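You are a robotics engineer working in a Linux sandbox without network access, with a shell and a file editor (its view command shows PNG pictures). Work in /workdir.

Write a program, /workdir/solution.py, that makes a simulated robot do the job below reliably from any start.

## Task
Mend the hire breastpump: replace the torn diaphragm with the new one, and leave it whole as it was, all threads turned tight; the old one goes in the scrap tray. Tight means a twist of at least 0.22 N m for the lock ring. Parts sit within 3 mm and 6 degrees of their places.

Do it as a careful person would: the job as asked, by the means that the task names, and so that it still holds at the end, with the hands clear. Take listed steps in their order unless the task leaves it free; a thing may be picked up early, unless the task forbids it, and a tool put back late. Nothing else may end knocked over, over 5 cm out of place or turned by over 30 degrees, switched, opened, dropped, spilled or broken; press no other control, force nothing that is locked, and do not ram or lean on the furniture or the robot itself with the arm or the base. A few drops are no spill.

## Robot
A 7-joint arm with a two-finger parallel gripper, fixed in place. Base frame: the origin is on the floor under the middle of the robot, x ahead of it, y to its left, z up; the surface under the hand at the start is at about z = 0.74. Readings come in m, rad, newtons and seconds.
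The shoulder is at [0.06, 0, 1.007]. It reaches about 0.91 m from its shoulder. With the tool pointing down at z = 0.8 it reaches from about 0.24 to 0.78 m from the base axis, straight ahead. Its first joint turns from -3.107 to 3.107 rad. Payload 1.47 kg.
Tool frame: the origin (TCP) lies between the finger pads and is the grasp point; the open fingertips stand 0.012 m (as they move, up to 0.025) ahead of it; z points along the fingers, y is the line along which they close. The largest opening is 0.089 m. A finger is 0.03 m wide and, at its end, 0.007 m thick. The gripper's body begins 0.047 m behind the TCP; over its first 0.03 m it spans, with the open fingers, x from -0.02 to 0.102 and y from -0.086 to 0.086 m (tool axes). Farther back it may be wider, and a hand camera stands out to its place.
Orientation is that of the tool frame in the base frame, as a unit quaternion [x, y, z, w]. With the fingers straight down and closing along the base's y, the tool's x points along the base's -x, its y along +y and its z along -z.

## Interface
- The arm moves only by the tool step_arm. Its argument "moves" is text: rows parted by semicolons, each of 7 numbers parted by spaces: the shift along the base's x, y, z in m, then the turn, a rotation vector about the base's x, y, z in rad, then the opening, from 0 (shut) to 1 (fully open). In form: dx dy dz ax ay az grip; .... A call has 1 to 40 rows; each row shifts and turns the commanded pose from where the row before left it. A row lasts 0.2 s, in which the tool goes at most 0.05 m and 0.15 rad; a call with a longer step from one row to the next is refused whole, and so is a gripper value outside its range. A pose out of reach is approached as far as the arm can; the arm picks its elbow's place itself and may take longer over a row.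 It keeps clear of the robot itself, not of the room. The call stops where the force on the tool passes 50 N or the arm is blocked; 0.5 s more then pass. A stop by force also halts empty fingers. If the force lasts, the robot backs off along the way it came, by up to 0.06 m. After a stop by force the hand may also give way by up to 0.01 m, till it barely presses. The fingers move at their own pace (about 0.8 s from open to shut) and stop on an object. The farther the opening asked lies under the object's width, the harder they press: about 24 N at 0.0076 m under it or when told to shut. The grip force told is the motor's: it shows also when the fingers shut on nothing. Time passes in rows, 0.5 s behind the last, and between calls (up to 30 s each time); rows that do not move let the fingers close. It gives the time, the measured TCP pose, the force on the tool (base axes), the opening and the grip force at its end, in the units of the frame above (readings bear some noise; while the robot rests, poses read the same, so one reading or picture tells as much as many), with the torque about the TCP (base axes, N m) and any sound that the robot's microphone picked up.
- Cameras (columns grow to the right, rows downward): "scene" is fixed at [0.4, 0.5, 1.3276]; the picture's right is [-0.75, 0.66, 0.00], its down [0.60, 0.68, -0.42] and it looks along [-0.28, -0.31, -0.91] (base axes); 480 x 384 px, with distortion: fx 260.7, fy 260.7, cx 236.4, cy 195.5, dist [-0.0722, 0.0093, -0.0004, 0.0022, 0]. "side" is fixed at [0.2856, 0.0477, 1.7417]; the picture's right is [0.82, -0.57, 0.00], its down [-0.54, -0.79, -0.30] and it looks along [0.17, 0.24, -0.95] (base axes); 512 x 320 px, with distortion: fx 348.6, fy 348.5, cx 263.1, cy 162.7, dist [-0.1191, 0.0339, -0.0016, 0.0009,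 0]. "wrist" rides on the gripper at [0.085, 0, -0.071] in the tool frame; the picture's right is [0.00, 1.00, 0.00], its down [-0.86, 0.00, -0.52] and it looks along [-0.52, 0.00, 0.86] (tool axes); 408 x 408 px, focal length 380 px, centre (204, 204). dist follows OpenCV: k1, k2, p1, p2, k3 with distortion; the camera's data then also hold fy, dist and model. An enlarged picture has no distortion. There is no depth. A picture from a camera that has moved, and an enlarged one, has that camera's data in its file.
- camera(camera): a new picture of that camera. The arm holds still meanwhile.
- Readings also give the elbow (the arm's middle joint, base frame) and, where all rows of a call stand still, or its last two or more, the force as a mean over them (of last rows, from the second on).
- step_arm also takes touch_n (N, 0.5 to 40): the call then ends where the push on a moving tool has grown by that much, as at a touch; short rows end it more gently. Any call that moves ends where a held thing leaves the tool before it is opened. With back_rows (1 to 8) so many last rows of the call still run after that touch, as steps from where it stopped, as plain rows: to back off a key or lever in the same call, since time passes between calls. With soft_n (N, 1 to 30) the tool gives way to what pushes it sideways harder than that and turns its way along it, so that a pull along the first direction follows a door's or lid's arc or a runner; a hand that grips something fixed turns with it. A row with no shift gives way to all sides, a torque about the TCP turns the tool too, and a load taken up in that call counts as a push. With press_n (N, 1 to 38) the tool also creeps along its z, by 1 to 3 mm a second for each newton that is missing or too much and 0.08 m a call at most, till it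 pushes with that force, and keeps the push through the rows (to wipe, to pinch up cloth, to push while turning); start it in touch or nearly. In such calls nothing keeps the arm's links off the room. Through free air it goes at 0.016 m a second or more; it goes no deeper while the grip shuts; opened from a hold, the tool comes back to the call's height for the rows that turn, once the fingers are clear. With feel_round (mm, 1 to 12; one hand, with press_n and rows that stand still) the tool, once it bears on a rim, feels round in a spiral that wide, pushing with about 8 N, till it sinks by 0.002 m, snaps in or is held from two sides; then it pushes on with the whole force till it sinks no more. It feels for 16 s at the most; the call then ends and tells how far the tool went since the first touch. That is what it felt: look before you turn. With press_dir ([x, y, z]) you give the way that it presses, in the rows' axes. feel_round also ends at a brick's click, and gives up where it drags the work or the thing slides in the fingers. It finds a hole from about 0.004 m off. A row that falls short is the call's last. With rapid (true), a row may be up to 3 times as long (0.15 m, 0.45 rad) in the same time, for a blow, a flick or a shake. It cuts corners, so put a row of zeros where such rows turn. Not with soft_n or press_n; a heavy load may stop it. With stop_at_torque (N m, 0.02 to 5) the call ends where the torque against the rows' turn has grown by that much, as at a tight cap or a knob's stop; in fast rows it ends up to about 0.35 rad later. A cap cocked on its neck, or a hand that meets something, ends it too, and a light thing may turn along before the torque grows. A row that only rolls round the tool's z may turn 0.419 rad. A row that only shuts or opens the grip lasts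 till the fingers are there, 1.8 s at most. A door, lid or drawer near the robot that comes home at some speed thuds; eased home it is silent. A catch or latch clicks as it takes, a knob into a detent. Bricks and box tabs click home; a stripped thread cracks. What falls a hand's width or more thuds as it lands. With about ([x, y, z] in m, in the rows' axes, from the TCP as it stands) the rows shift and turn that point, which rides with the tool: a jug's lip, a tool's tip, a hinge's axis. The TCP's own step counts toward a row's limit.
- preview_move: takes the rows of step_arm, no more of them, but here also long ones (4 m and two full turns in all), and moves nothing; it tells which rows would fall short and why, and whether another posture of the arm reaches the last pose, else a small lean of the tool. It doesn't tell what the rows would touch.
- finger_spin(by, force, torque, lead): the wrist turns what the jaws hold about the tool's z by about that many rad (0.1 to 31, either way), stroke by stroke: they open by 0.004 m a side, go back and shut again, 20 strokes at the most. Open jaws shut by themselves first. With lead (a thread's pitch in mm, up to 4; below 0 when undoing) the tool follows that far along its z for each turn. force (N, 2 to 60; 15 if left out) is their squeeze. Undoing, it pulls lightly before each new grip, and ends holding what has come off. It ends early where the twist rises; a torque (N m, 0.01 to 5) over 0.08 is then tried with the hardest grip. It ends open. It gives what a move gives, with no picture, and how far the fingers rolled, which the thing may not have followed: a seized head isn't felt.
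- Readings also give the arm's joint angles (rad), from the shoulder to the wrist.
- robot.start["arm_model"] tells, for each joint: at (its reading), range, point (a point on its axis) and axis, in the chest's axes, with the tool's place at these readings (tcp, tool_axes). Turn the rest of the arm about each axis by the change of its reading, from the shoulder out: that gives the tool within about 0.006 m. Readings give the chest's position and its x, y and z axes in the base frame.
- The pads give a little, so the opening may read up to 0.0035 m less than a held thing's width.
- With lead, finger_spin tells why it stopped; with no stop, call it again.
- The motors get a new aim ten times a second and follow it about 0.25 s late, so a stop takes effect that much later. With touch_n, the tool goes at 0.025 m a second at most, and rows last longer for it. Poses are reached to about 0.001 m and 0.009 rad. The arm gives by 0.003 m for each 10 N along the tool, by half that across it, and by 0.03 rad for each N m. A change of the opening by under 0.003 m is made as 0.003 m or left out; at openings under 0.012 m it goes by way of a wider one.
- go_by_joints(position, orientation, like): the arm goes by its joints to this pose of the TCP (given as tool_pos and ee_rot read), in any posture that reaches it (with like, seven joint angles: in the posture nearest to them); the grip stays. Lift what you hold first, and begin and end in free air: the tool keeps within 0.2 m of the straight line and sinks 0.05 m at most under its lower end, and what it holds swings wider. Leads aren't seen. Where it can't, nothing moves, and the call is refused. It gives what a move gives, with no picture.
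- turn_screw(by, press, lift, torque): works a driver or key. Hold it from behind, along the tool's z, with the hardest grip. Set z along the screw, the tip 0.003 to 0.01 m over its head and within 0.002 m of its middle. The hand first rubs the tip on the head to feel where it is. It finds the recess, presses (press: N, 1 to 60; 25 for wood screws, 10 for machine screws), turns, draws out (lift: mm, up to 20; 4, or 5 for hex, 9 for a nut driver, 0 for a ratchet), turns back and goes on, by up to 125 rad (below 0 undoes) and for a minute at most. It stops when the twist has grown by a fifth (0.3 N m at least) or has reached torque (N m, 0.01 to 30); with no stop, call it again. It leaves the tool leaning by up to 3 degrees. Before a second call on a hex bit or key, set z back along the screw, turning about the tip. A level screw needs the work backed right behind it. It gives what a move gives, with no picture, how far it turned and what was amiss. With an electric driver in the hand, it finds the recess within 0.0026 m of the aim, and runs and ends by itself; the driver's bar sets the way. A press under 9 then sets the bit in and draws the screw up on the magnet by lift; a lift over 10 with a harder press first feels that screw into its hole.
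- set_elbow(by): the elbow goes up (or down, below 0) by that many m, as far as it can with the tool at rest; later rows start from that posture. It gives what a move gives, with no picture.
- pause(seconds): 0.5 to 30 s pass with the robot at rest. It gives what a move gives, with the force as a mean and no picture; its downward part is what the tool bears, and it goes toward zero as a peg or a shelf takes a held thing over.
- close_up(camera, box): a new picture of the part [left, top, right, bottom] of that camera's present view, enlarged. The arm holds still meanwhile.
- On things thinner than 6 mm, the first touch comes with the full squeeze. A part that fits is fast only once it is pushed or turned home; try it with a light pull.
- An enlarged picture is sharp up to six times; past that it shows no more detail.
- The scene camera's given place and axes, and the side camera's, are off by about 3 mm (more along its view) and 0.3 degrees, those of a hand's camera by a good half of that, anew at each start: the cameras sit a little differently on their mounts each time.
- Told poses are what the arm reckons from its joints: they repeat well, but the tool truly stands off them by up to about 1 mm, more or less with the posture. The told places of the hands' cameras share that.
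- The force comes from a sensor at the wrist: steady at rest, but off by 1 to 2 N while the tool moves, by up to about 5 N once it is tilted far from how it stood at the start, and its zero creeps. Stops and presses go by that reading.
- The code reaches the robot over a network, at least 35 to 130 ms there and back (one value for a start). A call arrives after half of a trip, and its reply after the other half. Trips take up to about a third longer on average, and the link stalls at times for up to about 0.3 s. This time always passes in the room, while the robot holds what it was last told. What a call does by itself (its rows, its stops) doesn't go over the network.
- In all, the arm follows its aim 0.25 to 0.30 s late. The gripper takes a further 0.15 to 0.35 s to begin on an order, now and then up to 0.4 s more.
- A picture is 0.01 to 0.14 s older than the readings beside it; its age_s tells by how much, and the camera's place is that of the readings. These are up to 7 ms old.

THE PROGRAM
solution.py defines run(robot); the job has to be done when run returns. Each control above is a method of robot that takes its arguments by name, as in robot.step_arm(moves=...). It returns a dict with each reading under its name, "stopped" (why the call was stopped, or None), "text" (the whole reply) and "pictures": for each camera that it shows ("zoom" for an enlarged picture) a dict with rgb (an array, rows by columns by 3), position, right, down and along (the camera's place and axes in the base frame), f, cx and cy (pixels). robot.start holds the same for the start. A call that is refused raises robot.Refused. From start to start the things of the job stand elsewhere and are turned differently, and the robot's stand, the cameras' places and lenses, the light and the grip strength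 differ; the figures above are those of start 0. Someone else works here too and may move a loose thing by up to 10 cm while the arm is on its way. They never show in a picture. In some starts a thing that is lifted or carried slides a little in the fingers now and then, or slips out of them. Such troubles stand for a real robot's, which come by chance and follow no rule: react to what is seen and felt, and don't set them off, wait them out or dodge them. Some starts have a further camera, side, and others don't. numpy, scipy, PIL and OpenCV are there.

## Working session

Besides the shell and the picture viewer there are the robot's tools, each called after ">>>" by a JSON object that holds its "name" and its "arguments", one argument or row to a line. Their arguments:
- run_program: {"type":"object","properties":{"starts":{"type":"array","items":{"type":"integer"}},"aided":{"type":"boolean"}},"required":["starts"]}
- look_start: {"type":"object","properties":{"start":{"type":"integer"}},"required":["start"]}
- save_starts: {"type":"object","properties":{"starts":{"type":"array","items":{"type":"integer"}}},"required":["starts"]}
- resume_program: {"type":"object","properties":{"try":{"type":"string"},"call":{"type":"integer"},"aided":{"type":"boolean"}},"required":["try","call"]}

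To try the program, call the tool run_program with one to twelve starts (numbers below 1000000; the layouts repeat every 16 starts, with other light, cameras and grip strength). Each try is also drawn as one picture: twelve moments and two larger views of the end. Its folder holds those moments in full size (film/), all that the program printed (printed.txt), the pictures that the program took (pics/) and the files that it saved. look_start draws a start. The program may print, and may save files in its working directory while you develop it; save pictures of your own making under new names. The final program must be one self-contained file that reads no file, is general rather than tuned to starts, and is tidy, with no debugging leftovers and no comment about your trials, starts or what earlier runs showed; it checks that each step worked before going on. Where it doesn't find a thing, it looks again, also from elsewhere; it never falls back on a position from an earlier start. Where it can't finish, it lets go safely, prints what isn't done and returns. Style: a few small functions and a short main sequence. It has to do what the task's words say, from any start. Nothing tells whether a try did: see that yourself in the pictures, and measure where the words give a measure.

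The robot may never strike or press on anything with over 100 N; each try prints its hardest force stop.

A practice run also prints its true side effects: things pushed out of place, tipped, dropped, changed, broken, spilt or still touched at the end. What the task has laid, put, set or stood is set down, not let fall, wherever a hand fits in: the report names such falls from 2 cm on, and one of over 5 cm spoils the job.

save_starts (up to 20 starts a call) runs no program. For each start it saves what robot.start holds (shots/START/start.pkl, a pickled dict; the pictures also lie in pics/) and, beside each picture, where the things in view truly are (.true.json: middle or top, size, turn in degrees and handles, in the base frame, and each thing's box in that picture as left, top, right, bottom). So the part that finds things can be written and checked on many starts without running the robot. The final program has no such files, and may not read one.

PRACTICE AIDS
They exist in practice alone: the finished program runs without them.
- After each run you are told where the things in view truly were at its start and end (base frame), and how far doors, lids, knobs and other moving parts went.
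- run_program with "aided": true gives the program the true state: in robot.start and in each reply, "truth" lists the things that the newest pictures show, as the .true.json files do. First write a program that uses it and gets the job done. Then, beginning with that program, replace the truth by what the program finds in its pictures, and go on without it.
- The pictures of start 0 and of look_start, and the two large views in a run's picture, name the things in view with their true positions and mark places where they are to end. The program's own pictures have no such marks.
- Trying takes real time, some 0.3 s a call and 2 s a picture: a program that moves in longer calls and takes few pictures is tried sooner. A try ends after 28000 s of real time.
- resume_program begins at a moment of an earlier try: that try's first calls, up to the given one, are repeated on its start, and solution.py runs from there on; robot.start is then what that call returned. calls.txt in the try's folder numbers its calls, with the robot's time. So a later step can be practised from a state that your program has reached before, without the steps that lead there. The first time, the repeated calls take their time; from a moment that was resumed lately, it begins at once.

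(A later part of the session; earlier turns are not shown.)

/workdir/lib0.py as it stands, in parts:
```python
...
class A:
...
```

>>> {"name": "resume_program", "arguments": {
  "try": "004_start0",
  "call": 31,
  "aided": true
}}

```text
start 0: the program ran to its end; ended at 200 s after 19 calls; force stops 0; side effects: hp dome is still touched; picture: runs/005_start0/film.png
truly, at the start (base frame, m): hire breastpump middle [0.267, 0.35, 0.782], turned -74.0 degrees; new diaphragm middle [0.32, 0.581, 0.754], turned -122.0 degrees; pump dome middle [0.279, 0.353, 0.843], turned -74.0 degrees; lock ring middle [0.279, 0.353, 0.824], turned -74.0 degrees; torn diaphragm middle [0.279, 0.353, 0.827], turned -74.0 degrees; scrap top [0.46, 0.206, 0.744], turned 72.0 degrees; scrap tray middle [0.46, 0.206, 0.754], turned 72.0 degrees
truly, at the end (base frame, m): hire breastpump middle [0.267, 0.35, 0.782], turned -74.0 degrees; new diaphragm middle [0.32, 0.581, 0.754], turned -122.0 degrees; pump dome middle [0.278, 0.353, 0.867], turned -74.0 degrees; lock ring middle [0.097, 0.55, 0.748], turned 107.0 degrees; torn diaphragm middle [0.278, 0.353, 0.828], turned -74.0 degrees; scrap top [0.46, 0.206, 0.744], turned 72.0 degrees; scrap tray middle [0.46, 0.206, 0.754], turned 72.0 degrees; leaflet middle [0.635, 0.463, 0.873], turned -25.0 degrees
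, -0.07] w 0.0401 22.2 j7 -3.06 None
go[0.279 0.353 0.864] t 114.7 [0.2799, 0.3535, 0.8643] [ 0.002 -0.002  1.002] F [-0.2, 0.8, 0.1] T [-0.11, -0.03, -0.02] w 0.0401 21.1 j7 -3.025 None
     pump dome [0.279, 0.354, 0.851] -74.0 0 [0.834, 0.869]
     torn diaphragm [0.279, 0.354, 0.836] -74.0 0 [0.821, 0.85]
[]
     torn diaphragm [0.279, 0.354, 0.835] -74.0 0 [0.821, 0.85]
[]
     torn diaphragm [0.279, 0.354, 0.835] -74.0 0 [0.821, 0.85]
[]
     torn diaphragm [0.279, 0.354, 0.835] -74.0 0 [0.821, 0.85]
[]
     torn diaphragm [0.279, 0.354, 0.835] -74.0 0 [0.821, 0.85]
[]
     torn diaphragm [0.278, 0.353, 0.828] -74.0 0 [0.813, 0.842]
go[0.279 0.353 0.88 ] t 166.2 [0.2791, 0.3532, 0.8798] [0.002 0.004 1.002] F [-0.2, 0.9, 0.0] T [-0.13, -0.03, -0.01] w 0.0401 22.0 j7 -2.967 None
     pump dome [0.278, 0.354, 0.867] -74.0 1 [0.85, 0.884]
     torn diaphragm [0.278, 0.353, 0.828] -74.0 0 [0.813, 0.842]
     torn diaphragm [0.278, 0.353, 0.828] -74.0 0 [0.813, 0.842]
     torn diaphragm [0.278, 0.353, 0.828] -74.0 0 [0.813, 0.842]
{'stopped': None, 'text': 'would fall short: row 1, 2 (row 1: joint 1 at its end (1 is at the shoulder); short by 0.118 m and 0.0 rad; no clear posture reaches the last pose from here)', 'would fall short': 'row 1, 2 (row 1: joint 1 at its end (1 is at the shoulder); short by 0.118 m and 0.0 rad; no clear posture reaches the last pose from here)', 'truth': [{'name': 'hire breastpump', 'centre': [0.267, 0.35, 0.782], 'size': [0.21, 0.15, 0.084], 'yaw': -74.0, 'tilt': 0, 'foot_top_z': [0.74, 0.824]}, {'name': 'new diaphragm', 'centre': [0.32, 0.581, 0.754], 'size': [0.052, 0.052, 0.029], 'yaw': -122.0, 'tilt': 0, 'foot_top_z': [0.74, 0.769]}, {'name': 'pump dome', 'centre': [0.278, 0.353, 0.867], 'size': [0.052, 0.052, 0.034], 'yaw': -74.0, 'tilt':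 1, 'foot_top_z': [0.85, 0.884]}, {'name': 'lock ring', 'centre': [0.097, 0.55, 0.748], 'size': [0.06, 0.06, 0.017], 'yaw': 107.0, 'tilt': 0, 'foot_top_z': [0.74, 0.757]}, {'name': 'torn diaphragm', 'centre': [0.278, 0.353, 0.828], 'size': [0.052, 0.052, 0.029], 'yaw': -74.0, 'tilt': 0, 'foot_top_z': [0.813, 0.842]}, {'name': 'scrap', 'top': [0.46, 0.206, 0.744], 'size': [0.114, 0.094], 'yaw': 72.0}, {'name': 'scrap tray', 'centre': [0.46, 0.206, 0.754], 'size': [0.12, 0.1, 0.028], 'yaw': 72.0, 'tilt': 0, 'foot_top_z': [0.74, 0.768]}, {'name': 'leaflet', 'centre': [0.635, 0.463, 0.873], 'size': [0.42, 0.193, 0.265], 'yaw': -25.0, 'tilt': 0, 'foot_top_z': [0.74, 1.005]}], 'pictures': {}}
```

```bash
cd /workdir; grep -n " 152.4 s" runs/004_start0/calls.txt; cat > solution.py <<'E'
def run(robot):
    print(robot.start['text'])
    print(robot.preview_move(moves='0.02 0.12 0 0 0 0 1'))
    print(robot.step_arm(moves='0.005 0.03 0 0 0 0 1')['text'])
    robot.camera(camera='side')
E
```

```text
71:71 152.4 s step_arm
```

```bash
cd /workdir; cat lib0.py > solution.py; cat >> solution.py <<'E'
def run(robot):
    a=A(robot,g=0.03)
    print(a.r['joint angles'])
    def row(s,**k):
        r=robot.step_arm(moves=';'.join(x+' 0.338' for x in s.split(';')),**k)
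        T={t['name']:t for t in r['truth']}
        print(s[:40],r['time'],r['tool_pos'],r['contact_force'],r['stopped'],[(T[n]['centre'],T[n]['tilt'],T[n]['yaw']) for n in ('pump dome','torn diaphragm')])
    row('0 0 0.002 0 0 0;0 0 0.002 0 0 0')
    for i in range(5): row('0.0015 0 0 0 0 0')
    row('-0.004 0 0 0 0 0;-0.0035 0 0 0 0 0')
    for i in range(3): row('0 0 0.002 0 0 0;0 0 0.002 0 0 0')
E
```

```text
(no output)
```

>>> {"name": "resume_program", "arguments": {
  "try": "004_start0",
  "call": 31,
  "aided": true
}}

```text
start 0: the program ran to its end; ended at 123 s after 10 calls; force stops 0; side effects: hp dome is still touched; picture: runs/006_start0/film.png
truly, at the start (base frame, m): hire breastpump middle [0.267, 0.35, 0.782], turned -74.0 degrees; new diaphragm middle [0.32, 0.581, 0.754], turned -122.0 degrees; pump dome middle [0.279, 0.353, 0.843], turned -74.0 degrees; lock ring middle [0.279, 0.353, 0.824], turned -74.0 degrees; torn diaphragm middle [0.279, 0.353, 0.827], turned -74.0 degrees; scrap top [0.46, 0.206, 0.744], turned 72.0 degrees; scrap tray middle [0.46, 0.206, 0.754], turned 72.0 degrees
truly, at the end (base frame, m): hire breastpump middle [0.267, 0.35, 0.782], turned -74.0 degrees; new diaphragm middle [0.32, 0.581, 0.754], turned -122.0 degrees; pump dome middle [0.278, 0.354, 0.859], turned -74.0 degrees; lock ring middle [0.097, 0.55, 0.748], turned 107.0 degrees; torn diaphragm middle [0.278, 0.353, 0.843], turned -74.0 degrees; scrap top [0.46, 0.206, 0.744], turned 72.0 degrees; scrap tray middle [0.46, 0.206, 0.754], turned 72.0 degrees; leaflet middle [0.635, 0.463, 0.873], turned -25.0 degrees
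start t 113.2 [0.2788, 0.3527, 0.8562] [-0.006 -0.004  1.002] F [-0.3, 0.5, 0.0] T [-0.06, -0.01, -0.07] w 0.0401 22.2 j7 -3.06 None
[2.349, -0.056, -1.33, 2.405, -0.089, 0.75, -3.06]
0 0 0.002 0 0 0;0 0 0.002 0 0 0 114.3 [0.2797, 0.3528, 0.8606] [-0.1, 0.5, 0.0] None [([0.279, 0.353, 0.848], 0, -74.0), ([0.279, 0.353, 0.832], 0, -74.0)]
0.0015 0 0 0 0 0 115.2 [0.2802, 0.3527, 0.8601] [-1.6, 0.0, -0.7] None [([0.28, 0.353, 0.847], 0, -74.0), ([0.28, 0.353, 0.831], 0, -74.0)]
0.0015 0 0 0 0 0 116.1 [0.2804, 0.3529, 0.8601] [-5.0, -1.5, 0.9] None [([0.28, 0.353, 0.847], 0, -74.0), ([0.28, 0.353, 0.831], 0, -74.0)]
0.0015 0 0 0 0 0 117.0 [0.2805, 0.3529, 0.8601] [-6.4, -0.4, 0.7] None [([0.28, 0.353, 0.847], 0, -74.0), ([0.28, 0.353, 0.831], 1, -74.0)]
0.0015 0 0 0 0 0 117.8 [0.2807, 0.3529, 0.86] [-8.3, -1.1, 1.6] None [([0.28, 0.353, 0.847], 1, -74.0), ([0.28, 0.353, 0.831], 1, -74.0)]
0.0015 0 0 0 0 0 118.7 [0.2812, 0.3531, 0.8599] [-10.8, -1.7, 3.2] None [([0.28, 0.354, 0.847], 2, -74.0), ([0.28, 0.353, 0.831], 2, -74.0)]
-0.004 0 0 0 0 0;-0.0035 0 0 0 0 0 119.8 [0.2793, 0.3536, 0.8606] [-0.3, 0.6, -0.2] None [([0.279, 0.354, 0.848], 1, -74.0), ([0.279, 0.354, 0.832], 1, -74.0)]
0 0 0.002 0 0 0;0 0 0.002 0 0 0 120.9 [0.279, 0.3536, 0.8642] [-0.1, 0.5, 0.1] None [([0.278, 0.354, 0.851], 1, -74.0), ([0.278, 0.354, 0.836], 1, -74.0)]
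0 0 0.002 0 0 0;0 0 0.002 0 0 0 122.0 [0.279, 0.353, 0.8684] [-0.2, 0.5, -0.7] None [([0.278, 0.353, 0.856], 1, -74.0), ([0.278, 0.353, 0.84], 1, -74.0)]
0 0 0.002 0 0 0;0 0 0.002 0 0 0 123.0 [0.2791, 0.3531, 0.872] [-0.1, 0.5, -0.1] None [([0.278, 0.354, 0.859], 1, -74.0), ([0.278, 0.353, 0.843], 1, -74.0)]
```

```bash
cd /workdir; head -n -4 solution.py > s && mv s solution.py; cp solution.py base.txt; cat >> solution.py <<'E'
    for i in range(10): row(';'.join(['0 0 0.005 0 0 0']*2))
E
```

```text
(no output)
```

>>> {"name": "resume_program", "arguments": {
  "try": "004_start0",
  "call": 31,
  "aided": true
}}

```text
start 0: the program ran to its end; ended at 124 s after 10 calls; force stops 0; side effects: hp dome is still touched; picture: runs/007_start0/film.png
truly, at the start (base frame, m): hire breastpump middle [0.267, 0.35, 0.782], turned -74.0 degrees; new diaphragm middle [0.32, 0.581, 0.754], turned -122.0 degrees; pump dome middle [0.279, 0.353, 0.843], turned -74.0 degrees; lock ring middle [0.279, 0.353, 0.824], turned -74.0 degrees; torn diaphragm middle [0.279, 0.353, 0.827], turned -74.0 degrees; scrap top [0.46, 0.206, 0.744], turned 72.0 degrees; scrap tray middle [0.46, 0.206, 0.754], turned 72.0 degrees
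truly, at the end (base frame, m): hire breastpump middle [0.267, 0.35, 0.782], turned -74.0 degrees; new diaphragm middle [0.32, 0.581, 0.754], turned -122.0 degrees; pump dome middle [0.279, 0.353, 0.944], turned -74.0 degrees; lock ring middle [0.097, 0.55, 0.748], turned 107.0 degrees; torn diaphragm middle [0.279, 0.353, 0.928], turned -74.0 degrees; scrap top [0.46, 0.206, 0.744], turned 72.0 degrees; scrap tray middle [0.46, 0.206, 0.754], turned 72.0 degrees; leaflet middle [0.635, 0.463, 0.873], turned -25.0 degrees
start t 113.2 [0.2788, 0.3527, 0.8562] [-0.006 -0.004  1.002] F [-0.3, 0.5, 0.0] T [-0.06, -0.01, -0.07] w 0.0401 22.2 j7 -3.06 None
[2.349, -0.056, -1.33, 2.405, -0.089, 0.75, -3.06]
0 0 0.005 0 0 0;0 0 0.005 0 0 0 114.3 [0.2798, 0.3534, 0.8662] [0.0, 0.4, 0.0] None [([0.279, 0.354, 0.853], 0, -74.0), ([0.279, 0.354, 0.837], 0, -74.0)]
0 0 0.005 0 0 0;0 0 0.005 0 0 0 115.4 [0.2794, 0.3529, 0.8763] [0.1, 0.6, -0.3] None [([0.279, 0.353, 0.864], 0, -74.0), ([0.279, 0.353, 0.848], 0, -74.0)]
0 0 0.005 0 0 0;0 0 0.005 0 0 0 116.5 [0.2796, 0.3534, 0.8866] [0.1, 0.4, -0.1] None [([0.279, 0.353, 0.874], 0, -74.0), ([0.279, 0.353, 0.858], 0, -74.0)]
0 0 0.005 0 0 0;0 0 0.005 0 0 0 117.5 [0.2794, 0.3531, 0.8964] [0.1, 0.5, -0.3] None [([0.279, 0.353, 0.884], 0, -74.0), ([0.279, 0.353, 0.868], 0, -74.0)]
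0 0 0.005 0 0 0;0 0 0.005 0 0 0 118.6 [0.2795, 0.3535, 0.9064] [-0.1, 0.6, 0.1] None [([0.279, 0.354, 0.894], 0, -74.0), ([0.279, 0.354, 0.878], 0, -74.0)]
0 0 0.005 0 0 0;0 0 0.005 0 0 0 119.8 [0.2795, 0.3528, 0.9165] [-0.3, 0.5, -0.3] None [([0.279, 0.353, 0.904], 0, -74.0), ([0.279, 0.353, 0.888], 0, -74.0)]
0 0 0.005 0 0 0;0 0 0.005 0 0 0 120.9 [0.2793, 0.3534, 0.9264] [0.0, 0.4, 0.0] None [([0.279, 0.354, 0.914], 0, -74.0), ([0.279, 0.354, 0.898], 0, -74.0)]
0 0 0.005 0 0 0;0 0 0.005 0 0 0 122.0 [0.279, 0.3529, 0.9363] [-0.3, 0.5, -0.7] None [([0.278, 0.353, 0.924], 0, -74.0), ([0.279, 0.353, 0.908], 0, -74.0)]
0 0 0.005 0 0 0;0 0 0.005 0 0 0 123.0 [0.2792, 0.3529, 0.9461] [0.1, 0.6, 0.0] None [([0.279, 0.353, 0.934], 0, -74.0), ([0.279, 0.353, 0.918], 0, -74.0)]
0 0 0.005 0 0 0;0 0 0.005 0 0 0 124.1 [0.2795, 0.3527, 0.9562] [0.5, 0.3, 0.0] None [([0.279, 0.353, 0.944], 0, -74.0), ([0.279, 0.353, 0.928], 0, -74.0)]
```

```bash
cd /workdir; cp base.txt solution.py; cat >> solution.py <<'E'
    row(';'.join(['0 0 0 0 0 -0.1']*5))
    for i in range(2): row(';'.join(['0 0 0.002 0 0 0']*2))
    row('0 0 0.006 0 0 0;0 0 0 0 0 0;0 0 -0.006 0 0 0;0 0 0 0 0 0;0 0 0.006 0 0 0;0 0 0 0 0 0;0 0 -0.006 0 0 0',rapid=True)
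    row(';'.join(['0 0 0.002 0 0 0']*2))
E
```

```text
(no output)
```

>>> {"name": "resume_program", "arguments": {
  "try": "004_start0",
  "call": 31,
  "aided": true
}}

```text
start 0: the program ran to its end; ended at 120 s after 5 calls; force stops 0; side effects: hp dome is still touched; picture: runs/008_start0/film.png
truly, at the start (base frame, m): hire breastpump middle [0.267, 0.35, 0.782], turned -74.0 degrees; new diaphragm middle [0.32, 0.581, 0.754], turned -122.0 degrees; pump dome middle [0.279, 0.353, 0.843], turned -74.0 degrees; lock ring middle [0.279, 0.353, 0.824], turned -74.0 degrees; torn diaphragm middle [0.279, 0.353, 0.827], turned -74.0 degrees; scrap top [0.46, 0.206, 0.744], turned 72.0 degrees; scrap tray middle [0.46, 0.206, 0.754], turned 72.0 degrees
truly, at the end (base frame, m): hire breastpump middle [0.267, 0.35, 0.782], turned -74.0 degrees; new diaphragm middle [0.32, 0.581, 0.754], turned -122.0 degrees; pump dome middle [0.278, 0.353, 0.855], turned -95.0 degrees; lock ring middle [0.097, 0.55, 0.748], turned 107.0 degrees; torn diaphragm middle [0.279, 0.353, 0.839], turned -95.0 degrees; scrap top [0.46, 0.206, 0.744], turned 72.0 degrees; scrap tray middle [0.46, 0.206, 0.754], turned 72.0 degrees; leaflet middle [0.635, 0.463, 0.873], turned -25.0 degrees
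start t 113.2 [0.2788, 0.3527, 0.8562] [-0.006 -0.004  1.002] F [-0.3, 0.5, 0.0] T [-0.06, -0.01, -0.07] w 0.0401 22.2 j7 -3.06 None
[2.349, -0.056, -1.33, 2.405, -0.089, 0.75, -3.06]
0 0 0 0 0 -0.1;0 0 0 0 0 -0.1;0 0 0 0 0  114.9 [0.2789, 0.3531, 0.8564] [-0.1, 0.6, 0.0] None [([0.278, 0.353, 0.843], 0, -95.0), ([0.278, 0.353, 0.828], 0, -95.0)]
0 0 0.002 0 0 0;0 0 0.002 0 0 0 116.0 [0.2793, 0.3531, 0.8601] [0.2, 0.8, -0.5] None [([0.278, 0.353, 0.847], 0, -95.0), ([0.278, 0.353, 0.831], 0, -95.0)]
0 0 0.002 0 0 0;0 0 0.002 0 0 0 117.0 [0.2793, 0.3534, 0.8643] [-0.2, 0.6, -0.1] None [([0.278, 0.354, 0.851], 0, -95.0), ([0.278, 0.353, 0.835], 0, -95.0)]
0 0 0.006 0 0 0;0 0 0 0 0 0;0 0 -0.006 0 119.1 [0.2797, 0.3534, 0.8647] [0.0, 0.7, -0.3] None [([0.278, 0.353, 0.852], 0, -95.0), ([0.279, 0.353, 0.836], 0, -95.0)]
0 0 0.002 0 0 0;0 0 0.002 0 0 0 120.2 [0.2793, 0.3527, 0.8677] [0.3, 0.9, -0.3] None [([0.278, 0.353, 0.855], 0, -95.0), ([0.279, 0.353, 0.839], 0, -95.0)]
```

```bash
cd /workdir; cp base.txt solution.py; cat >> solution.py <<'E'
    row(';'.join(['0 0 0.002 0 0 0']*4))
    for i in range(30):
        r=robot.pause(seconds=2); T={t['name']:t for t in r['truth']}
        if T['torn diaphragm']['centre'][2]<0.83: print(r['text']); break
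    row(';'.join(['0 0 -0.002 0 0 0']*5))
    row(';'.join(['0 0 0.002 0 0 0']*5))
E
```

```text
(no output)
```

>>> {"name": "resume_program", "arguments": {
  "try": "004_start0",
  "call": 31,
  "aided": true
}}

```text
start 0: the program ran to its end; ended at 147 s after 14 calls; force stops 0; side effects: hp dome is still touched; picture: runs/009_start0/film.png
truly, at the start (base frame, m): hire breastpump middle [0.267, 0.35, 0.782], turned -74.0 degrees; new diaphragm middle [0.32, 0.581, 0.754], turned -122.0 degrees; pump dome middle [0.279, 0.353, 0.843], turned -74.0 degrees; lock ring middle [0.279, 0.353, 0.824], turned -74.0 degrees; torn diaphragm middle [0.279, 0.353, 0.827], turned -74.0 degrees; scrap top [0.46, 0.206, 0.744], turned 72.0 degrees; scrap tray middle [0.46, 0.206, 0.754], turned 72.0 degrees
truly, at the end (base frame, m): hire breastpump middle [0.267, 0.35, 0.782], turned -74.0 degrees; new diaphragm middle [0.32, 0.581, 0.754], turned -122.0 degrees; pump dome middle [0.279, 0.354, 0.852], turned -74.0 degrees; lock ring middle [0.097, 0.55, 0.748], turned 107.0 degrees; torn diaphragm middle [0.279, 0.354, 0.836], turned -74.0 degrees; scrap top [0.46, 0.206, 0.744], turned 72.0 degrees; scrap tray middle [0.46, 0.206, 0.754], turned 72.0 degrees; leaflet middle [0.635, 0.463, 0.873], turned -25.0 degrees
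start t 113.2 [0.2788, 0.3527, 0.8562] [-0.006 -0.004  1.002] F [-0.3, 0.5, 0.0] T [-0.06, -0.01, -0.07] w 0.0401 22.2 j7 -3.06 None
[2.349, -0.056, -1.33, 2.405, -0.089, 0.75, -3.06]
0 0 0.002 0 0 0;0 0 0.002 0 0 0;0 0 0.00 114.7 [0.2792, 0.3534, 0.8641] [-0.2, 0.5, 0.0] None [([0.278, 0.354, 0.851], 0, -74.0), ([0.279, 0.354, 0.835], 0, -74.0)]
time: 143.9
tool_pos: [0.2793, 0.3532, 0.864]
ee_rot: [-0.481, 0.877, -0.003, 0.002]
contact_force: [0.0, 0.6, 0.0]
mean force: [0.0, 0.61, -0.12]
wrist_torque: [-0.08, -0.01, -0.01]
gripper_width: 0.0401
grip_force: 22.0
joint angles: [2.323, -0.099, -1.299, 2.393, -0.147, 0.778, -3.016]
elbow: [0.107, 0.0243, 1.3001]
chest position: [0.0001, -0.0003, 1.0069]
chest axes: [[1.0, 0.0, 0.0], [0.0, 1.0, 0.0], [0.0, 0.0, 1.0]]
0 0 -0.002 0 0 0;0 0 -0.002 0 0 0;0 0 -0 145.6 [0.2796, 0.3537, 0.8561] [-3.1, -3.3, 8.6] None [([0.279, 0.354, 0.843], 0, -74.0), ([0.279, 0.354, 0.827], 0, -74.0)]
0 0 0.002 0 0 0;0 0 0.002 0 0 0;0 0 0.00 147.3 [0.2795, 0.3536, 0.8643] [-0.1, 0.4, -0.6] None [([0.279, 0.354, 0.852], 0, -74.0), ([0.279, 0.354, 0.836], 0, -74.0)]
```

```bash
cd /workdir; cp base.txt solution.py; cat >> solution.py <<'E'
    row(';'.join(['0 0 0.005 0 0 0']*5))
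    row(';'.join(['0 0 -0.002 0 0 0']*14),touch_n=4)
    row(';'.join(['0 0 0.002 0 0 0']*4))
    row(';'.join(['0 0 0.004 0 0.1 0']*3))
    row(';'.join(['0 0 0.0 0 -0.1 0']*3))
    for i in range(5): row('-0.01 0.01 0 0 0 0')
E
```

```text
(no output)
```

>>> {"name": "resume_program", "arguments": {
  "try": "004_start0",
  "call": 31,
  "aided": true
}}

```text
start 0: the program ran to its end; ended at 127 s after 10 calls; force stops 0; side effects: hp dome is still touched; picture: runs/010_start0/film.png
truly, at the start (base frame, m): hire breastpump middle [0.267, 0.35, 0.782], turned -74.0 degrees; new diaphragm middle [0.32, 0.581, 0.754], turned -122.0 degrees; pump dome middle [0.279, 0.353, 0.843], turned -74.0 degrees; lock ring middle [0.279, 0.353, 0.824], turned -74.0 degrees; torn diaphragm middle [0.279, 0.353, 0.827], turned -74.0 degrees; scrap top [0.46, 0.206, 0.744], turned 72.0 degrees; scrap tray middle [0.46, 0.206, 0.754], turned 72.0 degrees
truly, at the end (base frame, m): hire breastpump middle [0.267, 0.35, 0.782], turned -74.0 degrees; new diaphragm middle [0.32, 0.581, 0.754], turned -122.0 degrees; pump dome middle [0.228, 0.403, 0.864], turned -74.0 degrees; lock ring middle [0.097, 0.55, 0.748], turned 107.0 degrees; torn diaphragm middle [0.229, 0.403, 0.848], turned -74.0 degrees; scrap top [0.46, 0.206, 0.744], turned 72.0 degrees; scrap tray middle [0.46, 0.206, 0.754], turned 72.0 degrees; leaflet middle [0.635, 0.463, 0.873], turned -25.0 degrees
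start t 113.2 [0.2788, 0.3527, 0.8562] [-0.006 -0.004  1.002] F [-0.3, 0.5, 0.0] T [-0.06, -0.01, -0.07] w 0.0401 22.2 j7 -3.06 None
[2.349, -0.056, -1.33, 2.405, -0.089, 0.75, -3.06]
0 0 0.005 0 0 0;0 0 0.005 0 0 0;0 0 0.00 114.9 [0.2799, 0.3529, 0.8815] [0.1, 0.7, 0.0] None [([0.279, 0.354, 0.869], 0, -74.0), ([0.279, 0.353, 0.853], 0, -74.0)]
0 0 -0.002 0 0 0;0 0 -0.002 0 0 0;0 0 -0 118.5 [0.2787, 0.3532, 0.856] [0.2, 0.3, 0.4] stopped in row 14: the force on the tool changed by as much as was asked; the commanded pose now lies on the row's line, as far along as the tool got [([0.278, 0.354, 0.843], 0, -74.0), ([0.278, 0.353, 0.827], 0, -74.0)]
0 0 0.002 0 0 0;0 0 0.002 0 0 0;0 0 0.00 119.9 [0.2792, 0.3531, 0.8644] [0.3, 0.5, -0.4] None [([0.278, 0.354, 0.852], 0, -74.0), ([0.279, 0.353, 0.836], 0, -74.0)]
0 0 0.004 0 0.1 0;0 0 0.004 0 0.1 0;0 0  121.2 [0.2788, 0.3532, 0.8756] [-0.2, 0.1, 0.2] None [([0.274, 0.354, 0.864], 17, -75.0), ([0.27, 0.353, 0.848], 17, -75.0)]
0 0 0.0 0 -0.1 0;0 0 0.0 0 -0.1 0;0 0 0. 122.5 [0.2791, 0.3526, 0.876] [-0.2, 0.2, -0.3] None [([0.279, 0.353, 0.863], 0, -74.0), ([0.279, 0.353, 0.847], 0, -74.0)]
-0.01 0.01 0 0 0 0 123.4 [0.2694, 0.3632, 0.876] [0.0, 0.5, -0.3] None [([0.269, 0.364, 0.863], 0, -74.0), ([0.269, 0.363, 0.847], 0, -74.0)]
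-0.01 0.01 0 0 0 0 124.3 [0.2602, 0.373, 0.8758] [0.2, 0.2, -0.2] None [([0.259, 0.373, 0.863], 0, -74.0), ([0.26, 0.373, 0.847], 0, -74.0)]
-0.01 0.01 0 0 0 0 125.2 [0.2495, 0.3828, 0.8763] [0.6, 0.5, -0.5] None [([0.249, 0.383, 0.863], 0, -74.0), ([0.249, 0.383, 0.848], 0, -74.0)]
-0.01 0.01 0 0 0 0 126.0 [0.2399, 0.3923, 0.8756] [0.1, 0.4, -0.1] None [([0.239, 0.393, 0.863], 0, -74.0), ([0.239, 0.393, 0.847], 0, -74.0)]
-0.01 0.01 0 0 0 0 127.1 [0.2294, 0.4026, 0.8763] [0.5, 0.5, 0.3] None [([0.228, 0.403, 0.864], 0, -74.0), ([0.229, 0.403, 0.848], 0, -74.0)]
```

```bash
cd /workdir; cp base.txt solution.py; cat >> solution.py <<'E'
    row('0 0 0.008 0 0 0')
    row('0 0 0 0 0 -0.4;0 0 0 0 0 -0.4;0 0 0 0 0 0.4;0 0 0 0 0 0.4')
    row('0 0 0.002 0 0 0')
    row('0 0 0.015 0 0 0;0 0 -0.015 0 0 0;0 0 0.015 0 0 0;0 0 -0.015 0 0 0',rapid=True)
    row('0 0 0.025 0 0 0;0 0 -0.025 0 0 0',rapid=True)
    row('0 0 0.04 0 0 0;0 0 0.01 0 0 0')
E
```

```text
(no output)
```

>>> {"name": "resume_program", "arguments": {
  "try": "004_start0",
  "call": 31,
  "aided": true
}}

```text
start 0: the program ran to its end; ended at 120 s after 6 calls; force stops 0; side effects: hp dome is still touched; picture: runs/011_start0/film.png
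truly, at the start (base frame, m): hire breastpump middle [0.267, 0.35, 0.782], turned -74.0 degrees; new diaphragm middle [0.32, 0.581, 0.754], turned -122.0 degrees; pump dome middle [0.279, 0.353, 0.843], turned -74.0 degrees; lock ring middle [0.279, 0.353, 0.824], turned -74.0 degrees; torn diaphragm middle [0.279, 0.353, 0.827], turned -74.0 degrees; scrap top [0.46, 0.206, 0.744], turned 72.0 degrees; scrap tray middle [0.46, 0.206, 0.754], turned 72.0 degrees
truly, at the end (base frame, m): hire breastpump middle [0.267, 0.35, 0.782], turned -74.0 degrees; new diaphragm middle [0.32, 0.581, 0.754], turned -122.0 degrees; pump dome middle [0.279, 0.353, 0.904], turned -74.0 degrees; lock ring middle [0.097, 0.55, 0.748], turned 107.0 degrees; torn diaphragm middle [0.279, 0.353, 0.828], turned -75.0 degrees; scrap top [0.46, 0.206, 0.744], turned 72.0 degrees; scrap tray middle [0.46, 0.206, 0.754], turned 72.0 degrees; leaflet middle [0.635, 0.463, 0.873], turned -25.0 degrees
start t 113.2 [0.2788, 0.3527, 0.8562] [-0.006 -0.004  1.002] F [-0.3, 0.5, 0.0] T [-0.06, -0.01, -0.07] w 0.0401 22.2 j7 -3.06 None
[2.349, -0.056, -1.33, 2.405, -0.089, 0.75, -3.06]
0 0 0.008 0 0 0 114.1 [0.2795, 0.3534, 0.864] [-0.4, 0.7, -0.3] None [([0.279, 0.354, 0.851], 0, -74.0), ([0.279, 0.354, 0.835], 0, -74.0)]
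0 0 0 0 0 -0.4;0 0 0 0 0 -0.4;0 0 0 0 0  115.6 [0.2797, 0.3531, 0.8642] [0.3, 0.5, 0.0] None [([0.279, 0.354, 0.851], 0, -74.0), ([0.279, 0.354, 0.835], 0, -74.0)]
0 0 0.002 0 0 0 116.5 [0.2793, 0.3532, 0.8663] [0.2, 0.6, 0.0] None [([0.279, 0.353, 0.853], 0, -74.0), ([0.279, 0.353, 0.838], 0, -74.0)]
0 0 0.015 0 0 0;0 0 -0.015 0 0 0;0 0 0.0 118.0 [0.279, 0.3535, 0.866] [0.0, 0.6, -0.4] None [([0.278, 0.354, 0.853], 0, -74.0), ([0.279, 0.354, 0.837], 0, -74.0)]
0 0 0.025 0 0 0;0 0 -0.025 0 0 0 119.0 [0.2794, 0.3534, 0.8663] [0.2, 0.7, -0.6] None [([0.279, 0.353, 0.854], 0, -74.0), ([0.279, 0.353, 0.838], 0, -74.0)]
0 0 0.04 0 0 0;0 0 0.01 0 0 0 120.1 [0.2796, 0.3524, 0.9167] [0.2, 0.9, -0.2] None [([0.279, 0.353, 0.904], 0, -74.0), ([0.279, 0.353, 0.828], 0, -75.0)]
```

```bash
cd /workdir; cat > col.py <<'E'
import json,pickle,glob,numpy as np,cv2
def project(pic,P):
    q=(np.asarray(P,float)-pic['position'])@np.array([pic['right'],pic['down'],pic['along']]).T
    x,y=q[...,0]/q[...,2],q[...,1]/q[...,2]
    k1,k2,p1,p2,k3=pic.get('dist',[0]*5); r=x*x+y*y; s=1+r*(k1+r*(k2+r*k3))
    return np.stack([pic['cx']+pic['f']*(x*s+2*p1*x*y+p2*(r+2*x*x)),pic['cy']+pic.get('fy',pic['f'])*(y*s+p1*(r+2*y*y)+2*p2*x*y)],-1)
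for s in range(16):
    st=pickle.load(open(f'shots/{s}/start.pkl','rb'))
    th={}
    for f in glob.glob(f'shots/{s}/pics/*.true.json'):
        for t in json.load(open(f))['things']: th[t['name']]=t
    print(s,st['chest position'],st['arm_model']['point'][1],st['joint angles'])
    for cam,pic in st['pictures'].items():
        im=cv2.blur(pic['rgb'],(3,3)); out=[]
        p=th['hire breastpump']; a=np.radians(p['yaw'])
        for n,P in (('table',np.array(th['new diaphragm']['centre'])*[.92,.92,0]+[0,0,.74]),('pump',np.array(p['centre'])+[.07*np.cos(a),.07*np.sin(a),.026]),('tray',th['scrap']['top'])):
            u,v=project(pic,P).astype(int)
            if 0<=u<im.shape[1] and 0<=v<im.shape[0]:
                c=im[v,u].astype(float)+1; out.append('%s %s b=%.2f g=%.2f'%(n,im[v,u],np.log(c[2]/c[0]),np.log(c[1]/np.sqrt(c[0]*c[2]))))
        if cam=='scene': print('    ',cam,' | '.join(out))
E
python3 col.py
```

```text
0 [0.0001, -0.0003, 1.0069] [0.06, 0.0, 0.0] [1.239, -0.283, -0.016, 2.213, -0.005, 1.213, -1.913]
     scene table [58 69 80] b=0.32 g=0.01 | pump [103 103 103] b=0.00 g=0.00 | tray [81 26 22] b=-1.27 g=-0.48
1 [0.0001, 0.0001, 1.0071] [0.06, 0.0, 0.0] [1.587, -0.267, 0.005, 2.012, 0.002, 1.398, -1.548]
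     scene table [114 135 157] b=0.32 g=0.01 | pump [201 204 206] b=0.02 g=0.00 | tray [167  69  65] b=-0.93 g=-0.41
2 [0.0001, 0.0, 1.007] [0.06, 0.0, 0.0] [1.354, -0.305, -0.735, 1.916, -0.206, 1.459, -2.47]
     scene table [ 99 111 125] b=0.23 g=-0.00 | pump [197 194 191] b=-0.03 g=0.00 | tray [161  53  45] b=-1.26 g=-0.47
3 [0.0001, 0.0001, 1.007] [0.06, 0.0, 0.0] [-0.682, -0.232, 0.145, 2.128, 0.035, 1.243, 2.59]
     scene table [100 116 133] b=0.28 g=0.01 | pump [144 148 152] b=0.05 g=0.00 | tray [148  54  50] b=-1.07 g=-0.46
4 [0.0002, 0.0, 1.0071] [0.06, 0.0, 0.0] [0.705, 0.03, 0.033, 1.812, -0.002, 1.3, -2.403]
     scene table [117 131 143] b=0.20 g=0.01 | pump [207 204 195] b=-0.06 g=0.02 | tray [172  61  54] b=-1.15 g=-0.45
5 [0.0001, -0.0, 1.0072] [0.06, 0.0, 0.0] [-0.771, 0.03, 0.101, 1.892, -0.003, 1.218, 2.473]
     scene table [ 78  91 106] b=0.30 g=0.00 | pump [147 146 149] b=0.01 g=-0.01 | tray [120  42  38] b=-1.13 g=-0.47
6 [-0.0001, -0.0001, 1.0068] [0.06, 0.0, 0.0] [1.363, -0.284, 0.019, 1.962, 0.005, 1.464, -1.761]
     scene table [108 128 150] b=0.33 g=0.01 | pump [208 208 208] b=0.00 g=0.00 | tray [158  56  52] b=-1.10 g=-0.48
7 [0.0, -0.0002, 1.007] [0.06, 0.0, 0.0] [0.78, 0.038, 0.024, 1.735, 0.0, 1.368, -2.335]
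     scene table [112 126 151] b=0.30 g=-0.03 | pump [204 199 208] b=0.02 g=-0.03 | tray [173  61  59] b=-1.06 g=-0.50
8 [0.0, 0.0, 1.007] [0.06, 0.0, 0.0] [0.984, -0.044, 0.01, 1.672, 0.0, 1.513, -2.147]
     scene table [ 74  88 108] b=0.37 g=-0.02 | pump [156 157 165] b=0.06 g=-0.02 | tray [123  42  41] b=-1.08 g=-0.52
9 [-0.0, 0.0, 1.0071] [0.06, 0.0, 0.0] [1.211, -0.648, -0.623, 2.185, -0.361, 1.511, -2.428]
     scene table [127 147 165] b=0.26 g=0.02 | pump [234 235 235] b=0.00 g=0.00 | tray [184  70  65] b=-1.03 g=-0.44
10 [0.0002, -0.0002, 1.007] [0.06, 0.0, 0.0] [1.642, -0.55, -1.201, 1.937, -0.513, 1.44, -2.571]
     scene table [108 129 148] b=0.31 g=0.02 | pump [216 222 226] b=0.05 g=0.00 | tray [179  65  60] b=-1.08 g=-0.46
11 [-0.0, -0.0002, 1.0069] [0.06, 0.0, 0.0] [1.34, -0.386, 0.016, 2.124, 0.005, 1.403, -1.787]
     scene table [ 89 112 132] b=0.39 g=0.03 | pump [185 195 199] b=0.07 g=0.02 | tray [131  51  48] b=-0.99 g=-0.44
12 [-0.0002, -0.0, 1.0069] [0.06, 0.0, 0.0] [1.415, -0.778, -1.068, 2.089, -0.668, 1.511, -2.592]
     scene table [116 131 152] b=0.27 g=-0.01 | pump [215 212 215] b=0.00 g=-0.01 | tray [173  66  64] b=-0.98 g=-0.46
13 [0.0, 0.0001, 1.007] [0.06, 0.0, 0.0] [1.389, -0.009, 0.014, 1.834, 0.0, 1.316, -1.738]
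     scene table [ 95 110 133] b=0.33 g=-0.02 | pump [195 193 198] b=0.02 g=-0.02 | tray [166  64  62] b=-0.97 g=-0.46
14 [0.0, 0.0001, 1.0071] [0.06, 0.0, 0.0] [1.693, -0.515, -1.248, 1.965, -0.497, 1.381, -2.548]
     scene table [110 127 142] b=0.25 g=0.02 | pump [203 201 198] b=-0.02 g=0.00 | tray [156  52  47] b=-1.19 g=-0.49
15 [-0.0001, 0.0001, 1.0071] [0.06, 0.0, 0.0] [1.333, -0.25, 0.024, 1.976, 0.007, 1.417, -1.785]
     scene table [122 142 160] b=0.27 g=0.02 | pump [211 209 208] b=-0.01 g=-0.00 | tray [189  73  65] b=-1.06 g=-0.41
```

```bash
cd /workdir; cat > spy.py <<'E'

# ---- development wrapper
import pickle as _pk
class Spy:
    def __init__(s,robot):
        s.robot=robot; s.start=robot.start; s.Refused=robot.Refused; s.T={}; s.n=0; s.shots=[]; s.log=[]; s.last=robot.start; s.tag=''; s.note('start',{},robot.start)
    def note(s,name,k,r):
        if 'tool_pos' in r: s.last=r
        L=s.last; ch=[]
        for t in r.get('truth') or []:
            if 'centre' not in t: continue
            o=s.T.get(t['name']); s.T[t['name']]=t
            if o is None or np.linalg.norm(np.subtract(o['centre'],t['centre']))>0.0012 or abs(o['tilt']-t['tilt'])>1:
                rel=Rotation.from_quat(L['ee_rot']).inv().apply(np.subtract(t['centre'],L['tool_pos']))
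                ch.append('%s %s tilt%d yaw%d'%(t['name'],t['centre'],t['tilt'],t['yaw'])+(' rel%s'%np.round(rel*1000,1) if np.linalg.norm(rel)<0.04 else ''))
        kk={a:b for a,b in k.items() if a not in('moves','position','orientation','like')}
        extra=[l for l in r['text'].split('\n') if l.split(':')[0] not in s.start and not l.startswith(('joints allow','mean f','taken','stopped'))] if name not in ('close_up',) else []
        s.log.append('%d %s%s '%(s.n,name,kk or '')+('t%.0f %s F%s w%.4f/%.0f j%s'%(L['time'],L['tool_pos'],L['contact_force'],L['gripper_width'],L['grip_force'],np.round(L['joint angles'],1)[[0,2,6]]) if 'tool_pos' in r else '')+(' STOP:'+r['stopped'][:110] if r['stopped'] else '')+(' %s'%extra if extra else '')+''.join('\n        '+c for c in ch))
        for c,p in r['pictures'].items(): s.shots.append(dict(n=s.n,cam=c,tag=s.tag,pic=dict(p),T=dict(s.T),pos=L['tool_pos'],rot=L['ee_rot'],w=L['gripper_width']))
    def __getattr__(s,name):
        def f(**k):
            s.n+=1
            try: r=getattr(s.robot,name)(**k)
            except s.Refused as e:
                s.log.append('%d %s REFUSED %s'%(s.n,name,e)); raise
            s.note(name,k,r); return r
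        return f
_run=run
def run(robot):
    spy=Spy(robot)
    try: _run(spy)
    finally:
        open('log.txt','w').write('\n'.join(spy.log)); _pk.dump(spy.shots,open('shots.pkl','wb'))
E
cat > aided.py <<'E'
import numpy as np, cv2
from scipy import ndimage
from scipy.spatial.transform import Rotation
TABLE=0.74; OPEN=0.0888; SH=np.array([0.06,0,1.007]); UP=np.array([0,0,1.])
DOWN=Rotation.from_quat([0,1,0,0])
def tip(w): return 0.012+np.sqrt(0.055**2-(0.035465-(OPEN-w)/2)**2)-0.042039
def project(pic,P):
    q=(np.asarray(P,float)-pic['position'])@np.array([pic['right'],pic['down'],pic['along']]).T
    z=np.maximum(q[...,2],1e-3); x,y=q[...,0]/z,q[...,1]/z
    k1,k2,p1,p2,k3=pic.get('dist',[0]*5); r=np.minimum(x*x+y*y,3); s=1+r*(k1+r*(k2+r*k3))
    return np.stack([pic['cx']+pic['f']*(x*s+2*p1*x*y+p2*(r+2*x*x)),pic['cy']+pic.get('fy',pic['f'])*(y*s+p1*(r+2*y*y)+2*p2*x*y)],-1)
def azimuth(p): return np.arctan2(p[1]-SH[1],p[0]-SH[0])
def radius(p): return np.hypot(p[...,1]-SH[1],p[...,0]-SH[0])
def lean_for(p):
    for lean in np.arange(0,0.9,0.02):
        c,s=np.cos(lean),np.sin(lean)
        if np.hypot(radius(p)-0.247*s-0.076*c,p[2]-SH[2]+0.247*c-0.076*s)<0.63: break
    return lean
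def attitude(p,roll,lean=None):
    return Rotation.from_euler('ZYZ',[azimuth(p),-(lean_for(p) if lean is None else lean),np.pi-roll])*DOWN
class Arm:
    def __init__(s,robot): s.robot=robot; s.jaw=OPEN; s.read(robot.start,True)
    def read(s,r,sync=False):
        s.r=r; s.pos=np.array(r['tool_pos']); s.rot=Rotation.from_quat(r['ee_rot'])
        if sync or r['stopped'] or np.linalg.norm(s.pos-s.aim)>0.003: s.aim,s.aim_rot=s.pos,s.rot
        return r
    def go(s,p,rot=None,step=0.025,**k):
        rot=s.aim_rot if rot is None else rot
        d=p-s.aim; a=(rot*s.aim_rot.inv()).as_rotvec()
        n=min(40,int(max(np.linalg.norm(d)/step,np.linalg.norm(a)/0.12))+1)
        s.aim,s.aim_rot=np.array(p),rot
        return s.read(s.robot.step_arm(moves=';'.join([' '.join('%.6f'%v for v in [*d/n,*a/n,s.jaw/OPEN])]*n),**k))
    def grip(s,w): s.jaw=w; return s.go(s.aim)
    def joints(s,p,roll):
        rot=attitude(p,roll); s.aim,s.aim_rot=p,rot
        s.read(s.robot.go_by_joints(position=list(p),orientation=list(rot.as_quat()),like=[azimuth(p),0,0,1.9,0,1.3,roll]))
def at(p,z): return np.array([p[0],p[1],z])
def run(robot):
    a=Arm(robot); T=robot.T
    def foot(n): return at(T[n]['centre'],T[n]['foot_top_z'][0])
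    def shot(tag): robot.tag=tag; robot.log.append('## '+tag); robot.camera(camera='wrist')
    G=np.stack(np.meshgrid(np.arange(-.3,1,.01),np.arange(-.9,.9,.01),[TABLE],indexing='ij'),-1)[:,:,0]
    free=np.zeros(G.shape[:2],bool)
    for c in ('scene','side'):
        if c not in robot.start['pictures']: continue
        pic=robot.start['pictures'][c]; L=np.log(cv2.blur(pic['rgb'],(3,3))+1.)
        m=(L[...,2]-L[...,0]>0.15)&(abs(2*L[...,1]-L[...,0]-L[...,2])<0.14)
        uv=project(pic,G); free|=ndimage.map_coordinates(m*1.,[uv[...,1],uv[...,0]],order=1)>.5
    room=ndimage.distance_transform_edt(free)*.01
    def park():
        ok=(room>0.075)&(radius(G)>0.3)&(radius(G)<0.62)
        for n in ('lock ring','new diaphragm','scrap tray'): ok&=np.linalg.norm(G-at(foot(n),TABLE),axis=-1)>0.13
        P=G[ok]; return P[np.argmin(np.linalg.norm(P-neck(),axis=1)+0.5*radius(P))]
    def neck():
        t=T['hire breastpump']; y=np.radians(t['yaw']); return at(np.array(t['centre'])+0.012*np.array([-np.sin(y),np.cos(y),0]),0.824)
    def roll(p): return 0 if lean_for(p)>0 else -1.57
    def travel(p,rot):
        z=max(0.91,p[2])
        if a.aim[2]<0.9: a.go(at(a.aim,z))
        a.go(at(p,z),rot)
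        if p[2]<z: a.go(p)
    def look(p,tag,lean=None):
        rot=attitude(p+0.1*UP,roll(p),lean); travel(p+0.015*UP-rot.apply([0.03,0,0.08]),rot); shot(tag)
    SPEC={'lock ring':(0.06,0.002),'pump dome':(0.04,0.006),'torn diaphragm':(0.012,0.0155),'new diaphragm':(0.012,0.0155)}
    def pick(n):
        w,h=SPEC[n]
        for i in range(3):
            p=foot(n); look(p,'look '+n)
            if np.linalg.norm(p-foot(n))>0.005: continue
            a.grip(min(OPEN,w+0.024))
            lean=lean_for(p+0.04*UP); rot=attitude(p,roll(p),lean)
            q=p+h*UP-rot.apply([-0.015*min(1,lean/0.5),0,tip(w)])
            a.go(q+0.03*UP,rot); a.go(q,step=0.01)
            if np.linalg.norm(p-foot(n))<0.005: break
        a.grip(w-0.009)
    def held(): return a.r['gripper_width']>a.jaw+0.004
    def put(n,where,tag):
        a.go(a.aim+0.05*UP,step=0.01); shot('held '+n)
        upright=a.aim_rot
        for i in range(3):
            if not held(): return False
            p=where(); look(p,'target '+tag+' '+n)
            if np.linalg.norm(p-where())<0.005: break
        if not held(): return False
        rot=attitude(p,roll(p))
        if tag=='neck':
            x=upright.apply([1,0,0]); lean=np.arccos(min(1,-upright.apply(UP)[2]))
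            if lean>0.02: rot=attitude(p,0,lean)
        size=T[n]['size'][2]
        rel=a.rot.inv().apply(np.array(T[n]['centre'])-a.pos)
        a.go(p+(size/2+0.045)*UP-rot.apply(rel),rot); shot('over '+tag+' '+n)
        if not held(): return False
        rel=a.rot.inv().apply(np.array(T[n]['centre'])-a.pos); p=where()
        q=p+size/2*UP-rot.apply(rel)
        a.go(at(q,a.aim[2])); a.go(q-0.006*UP,step=0.004,touch_n=3); shot('down '+tag+' '+n)
        a.grip(min(OPEN,SPEC[n][0]+0.02)); a.go(a.aim+0.04*UP); look(foot(n),'placed '+tag+' '+n)
        return True
    def move(n,where,tag,first=None):
        for i in range(3):
            pick(n)
            if first and i==0: first()
            if put(n,where,tag): return
            print('LOST',n); robot.pause(seconds=1); shot('lost '+n); robot.camera(camera='scene'); print(T[n]); a.grip(OPEN)
            if T[n]['tilt']>20:
                look(foot(n),'tipped '+n); raise StopIteration
    def unscrew():
        for i in range(3):
            r=a.read(robot.finger_spin(by=-22,force=30,torque=1.0,lead=-3),True)
            if r['stopped']: break
        print('unscrew',r['stopped'],r.get('fingers rolled'))
    def peel():
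        a.go(a.aim+0.007*UP,step=0.004); t0=a.r['time']
        for i in range(12):
            up=T['torn diaphragm']['centre'][2]>0.831
            if i==0 or not up: shot('cling' if up else 'nocling')
            if not up: break
            a.read(robot.pause(seconds=8))
        print('cling',a.r['time']-t0)
    print('tight',T['lock ring']['yaw']-T['hire breastpump']['yaw'],T['lock ring']['foot_top_z'])
    a.go(at(a.aim,1.08)); a.joints(at(neck(),1.05),-1.57); shot('overview'); print(T['leaflet'])
    try:
        s1=park(); move('lock ring',lambda:s1,'table',unscrew)
        s2=park(); move('pump dome',lambda:s2,'table',peel)
        move('torn diaphragm',lambda:foot('scrap tray')+0.004*UP,'tray')
        move('new diaphragm',lambda:neck()-0.011*UP,'neck')
        move('pump dome',lambda:neck()+0.0025*UP,'neck')
        move('lock ring',lambda:neck()-0.002*UP,'neck')
    except StopIteration: return
    print('ring on',T['lock ring'])
    p=neck(); a.go(at(p,0.89)); a.go(at(p,foot('lock ring')[2]+0.001+tip(0.06)),step=0.01)
    for i in range(2):
        r=a.read(robot.finger_spin(by=25,force=30,torque=0.35,lead=3),True)
        if r['stopped']: break
    print('tighten',r['stopped'],r.get('fingers rolled'),T['lock ring']['yaw']-T['hire breastpump']['yaw'],T['lock ring']['foot_top_z'])
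    a.grip(OPEN); a.go(at(a.aim,0.92)); look(foot('lock ring'),'final lock ring')
E
cat aided.py spy.py > solution.py
```

```text
(no output)
```

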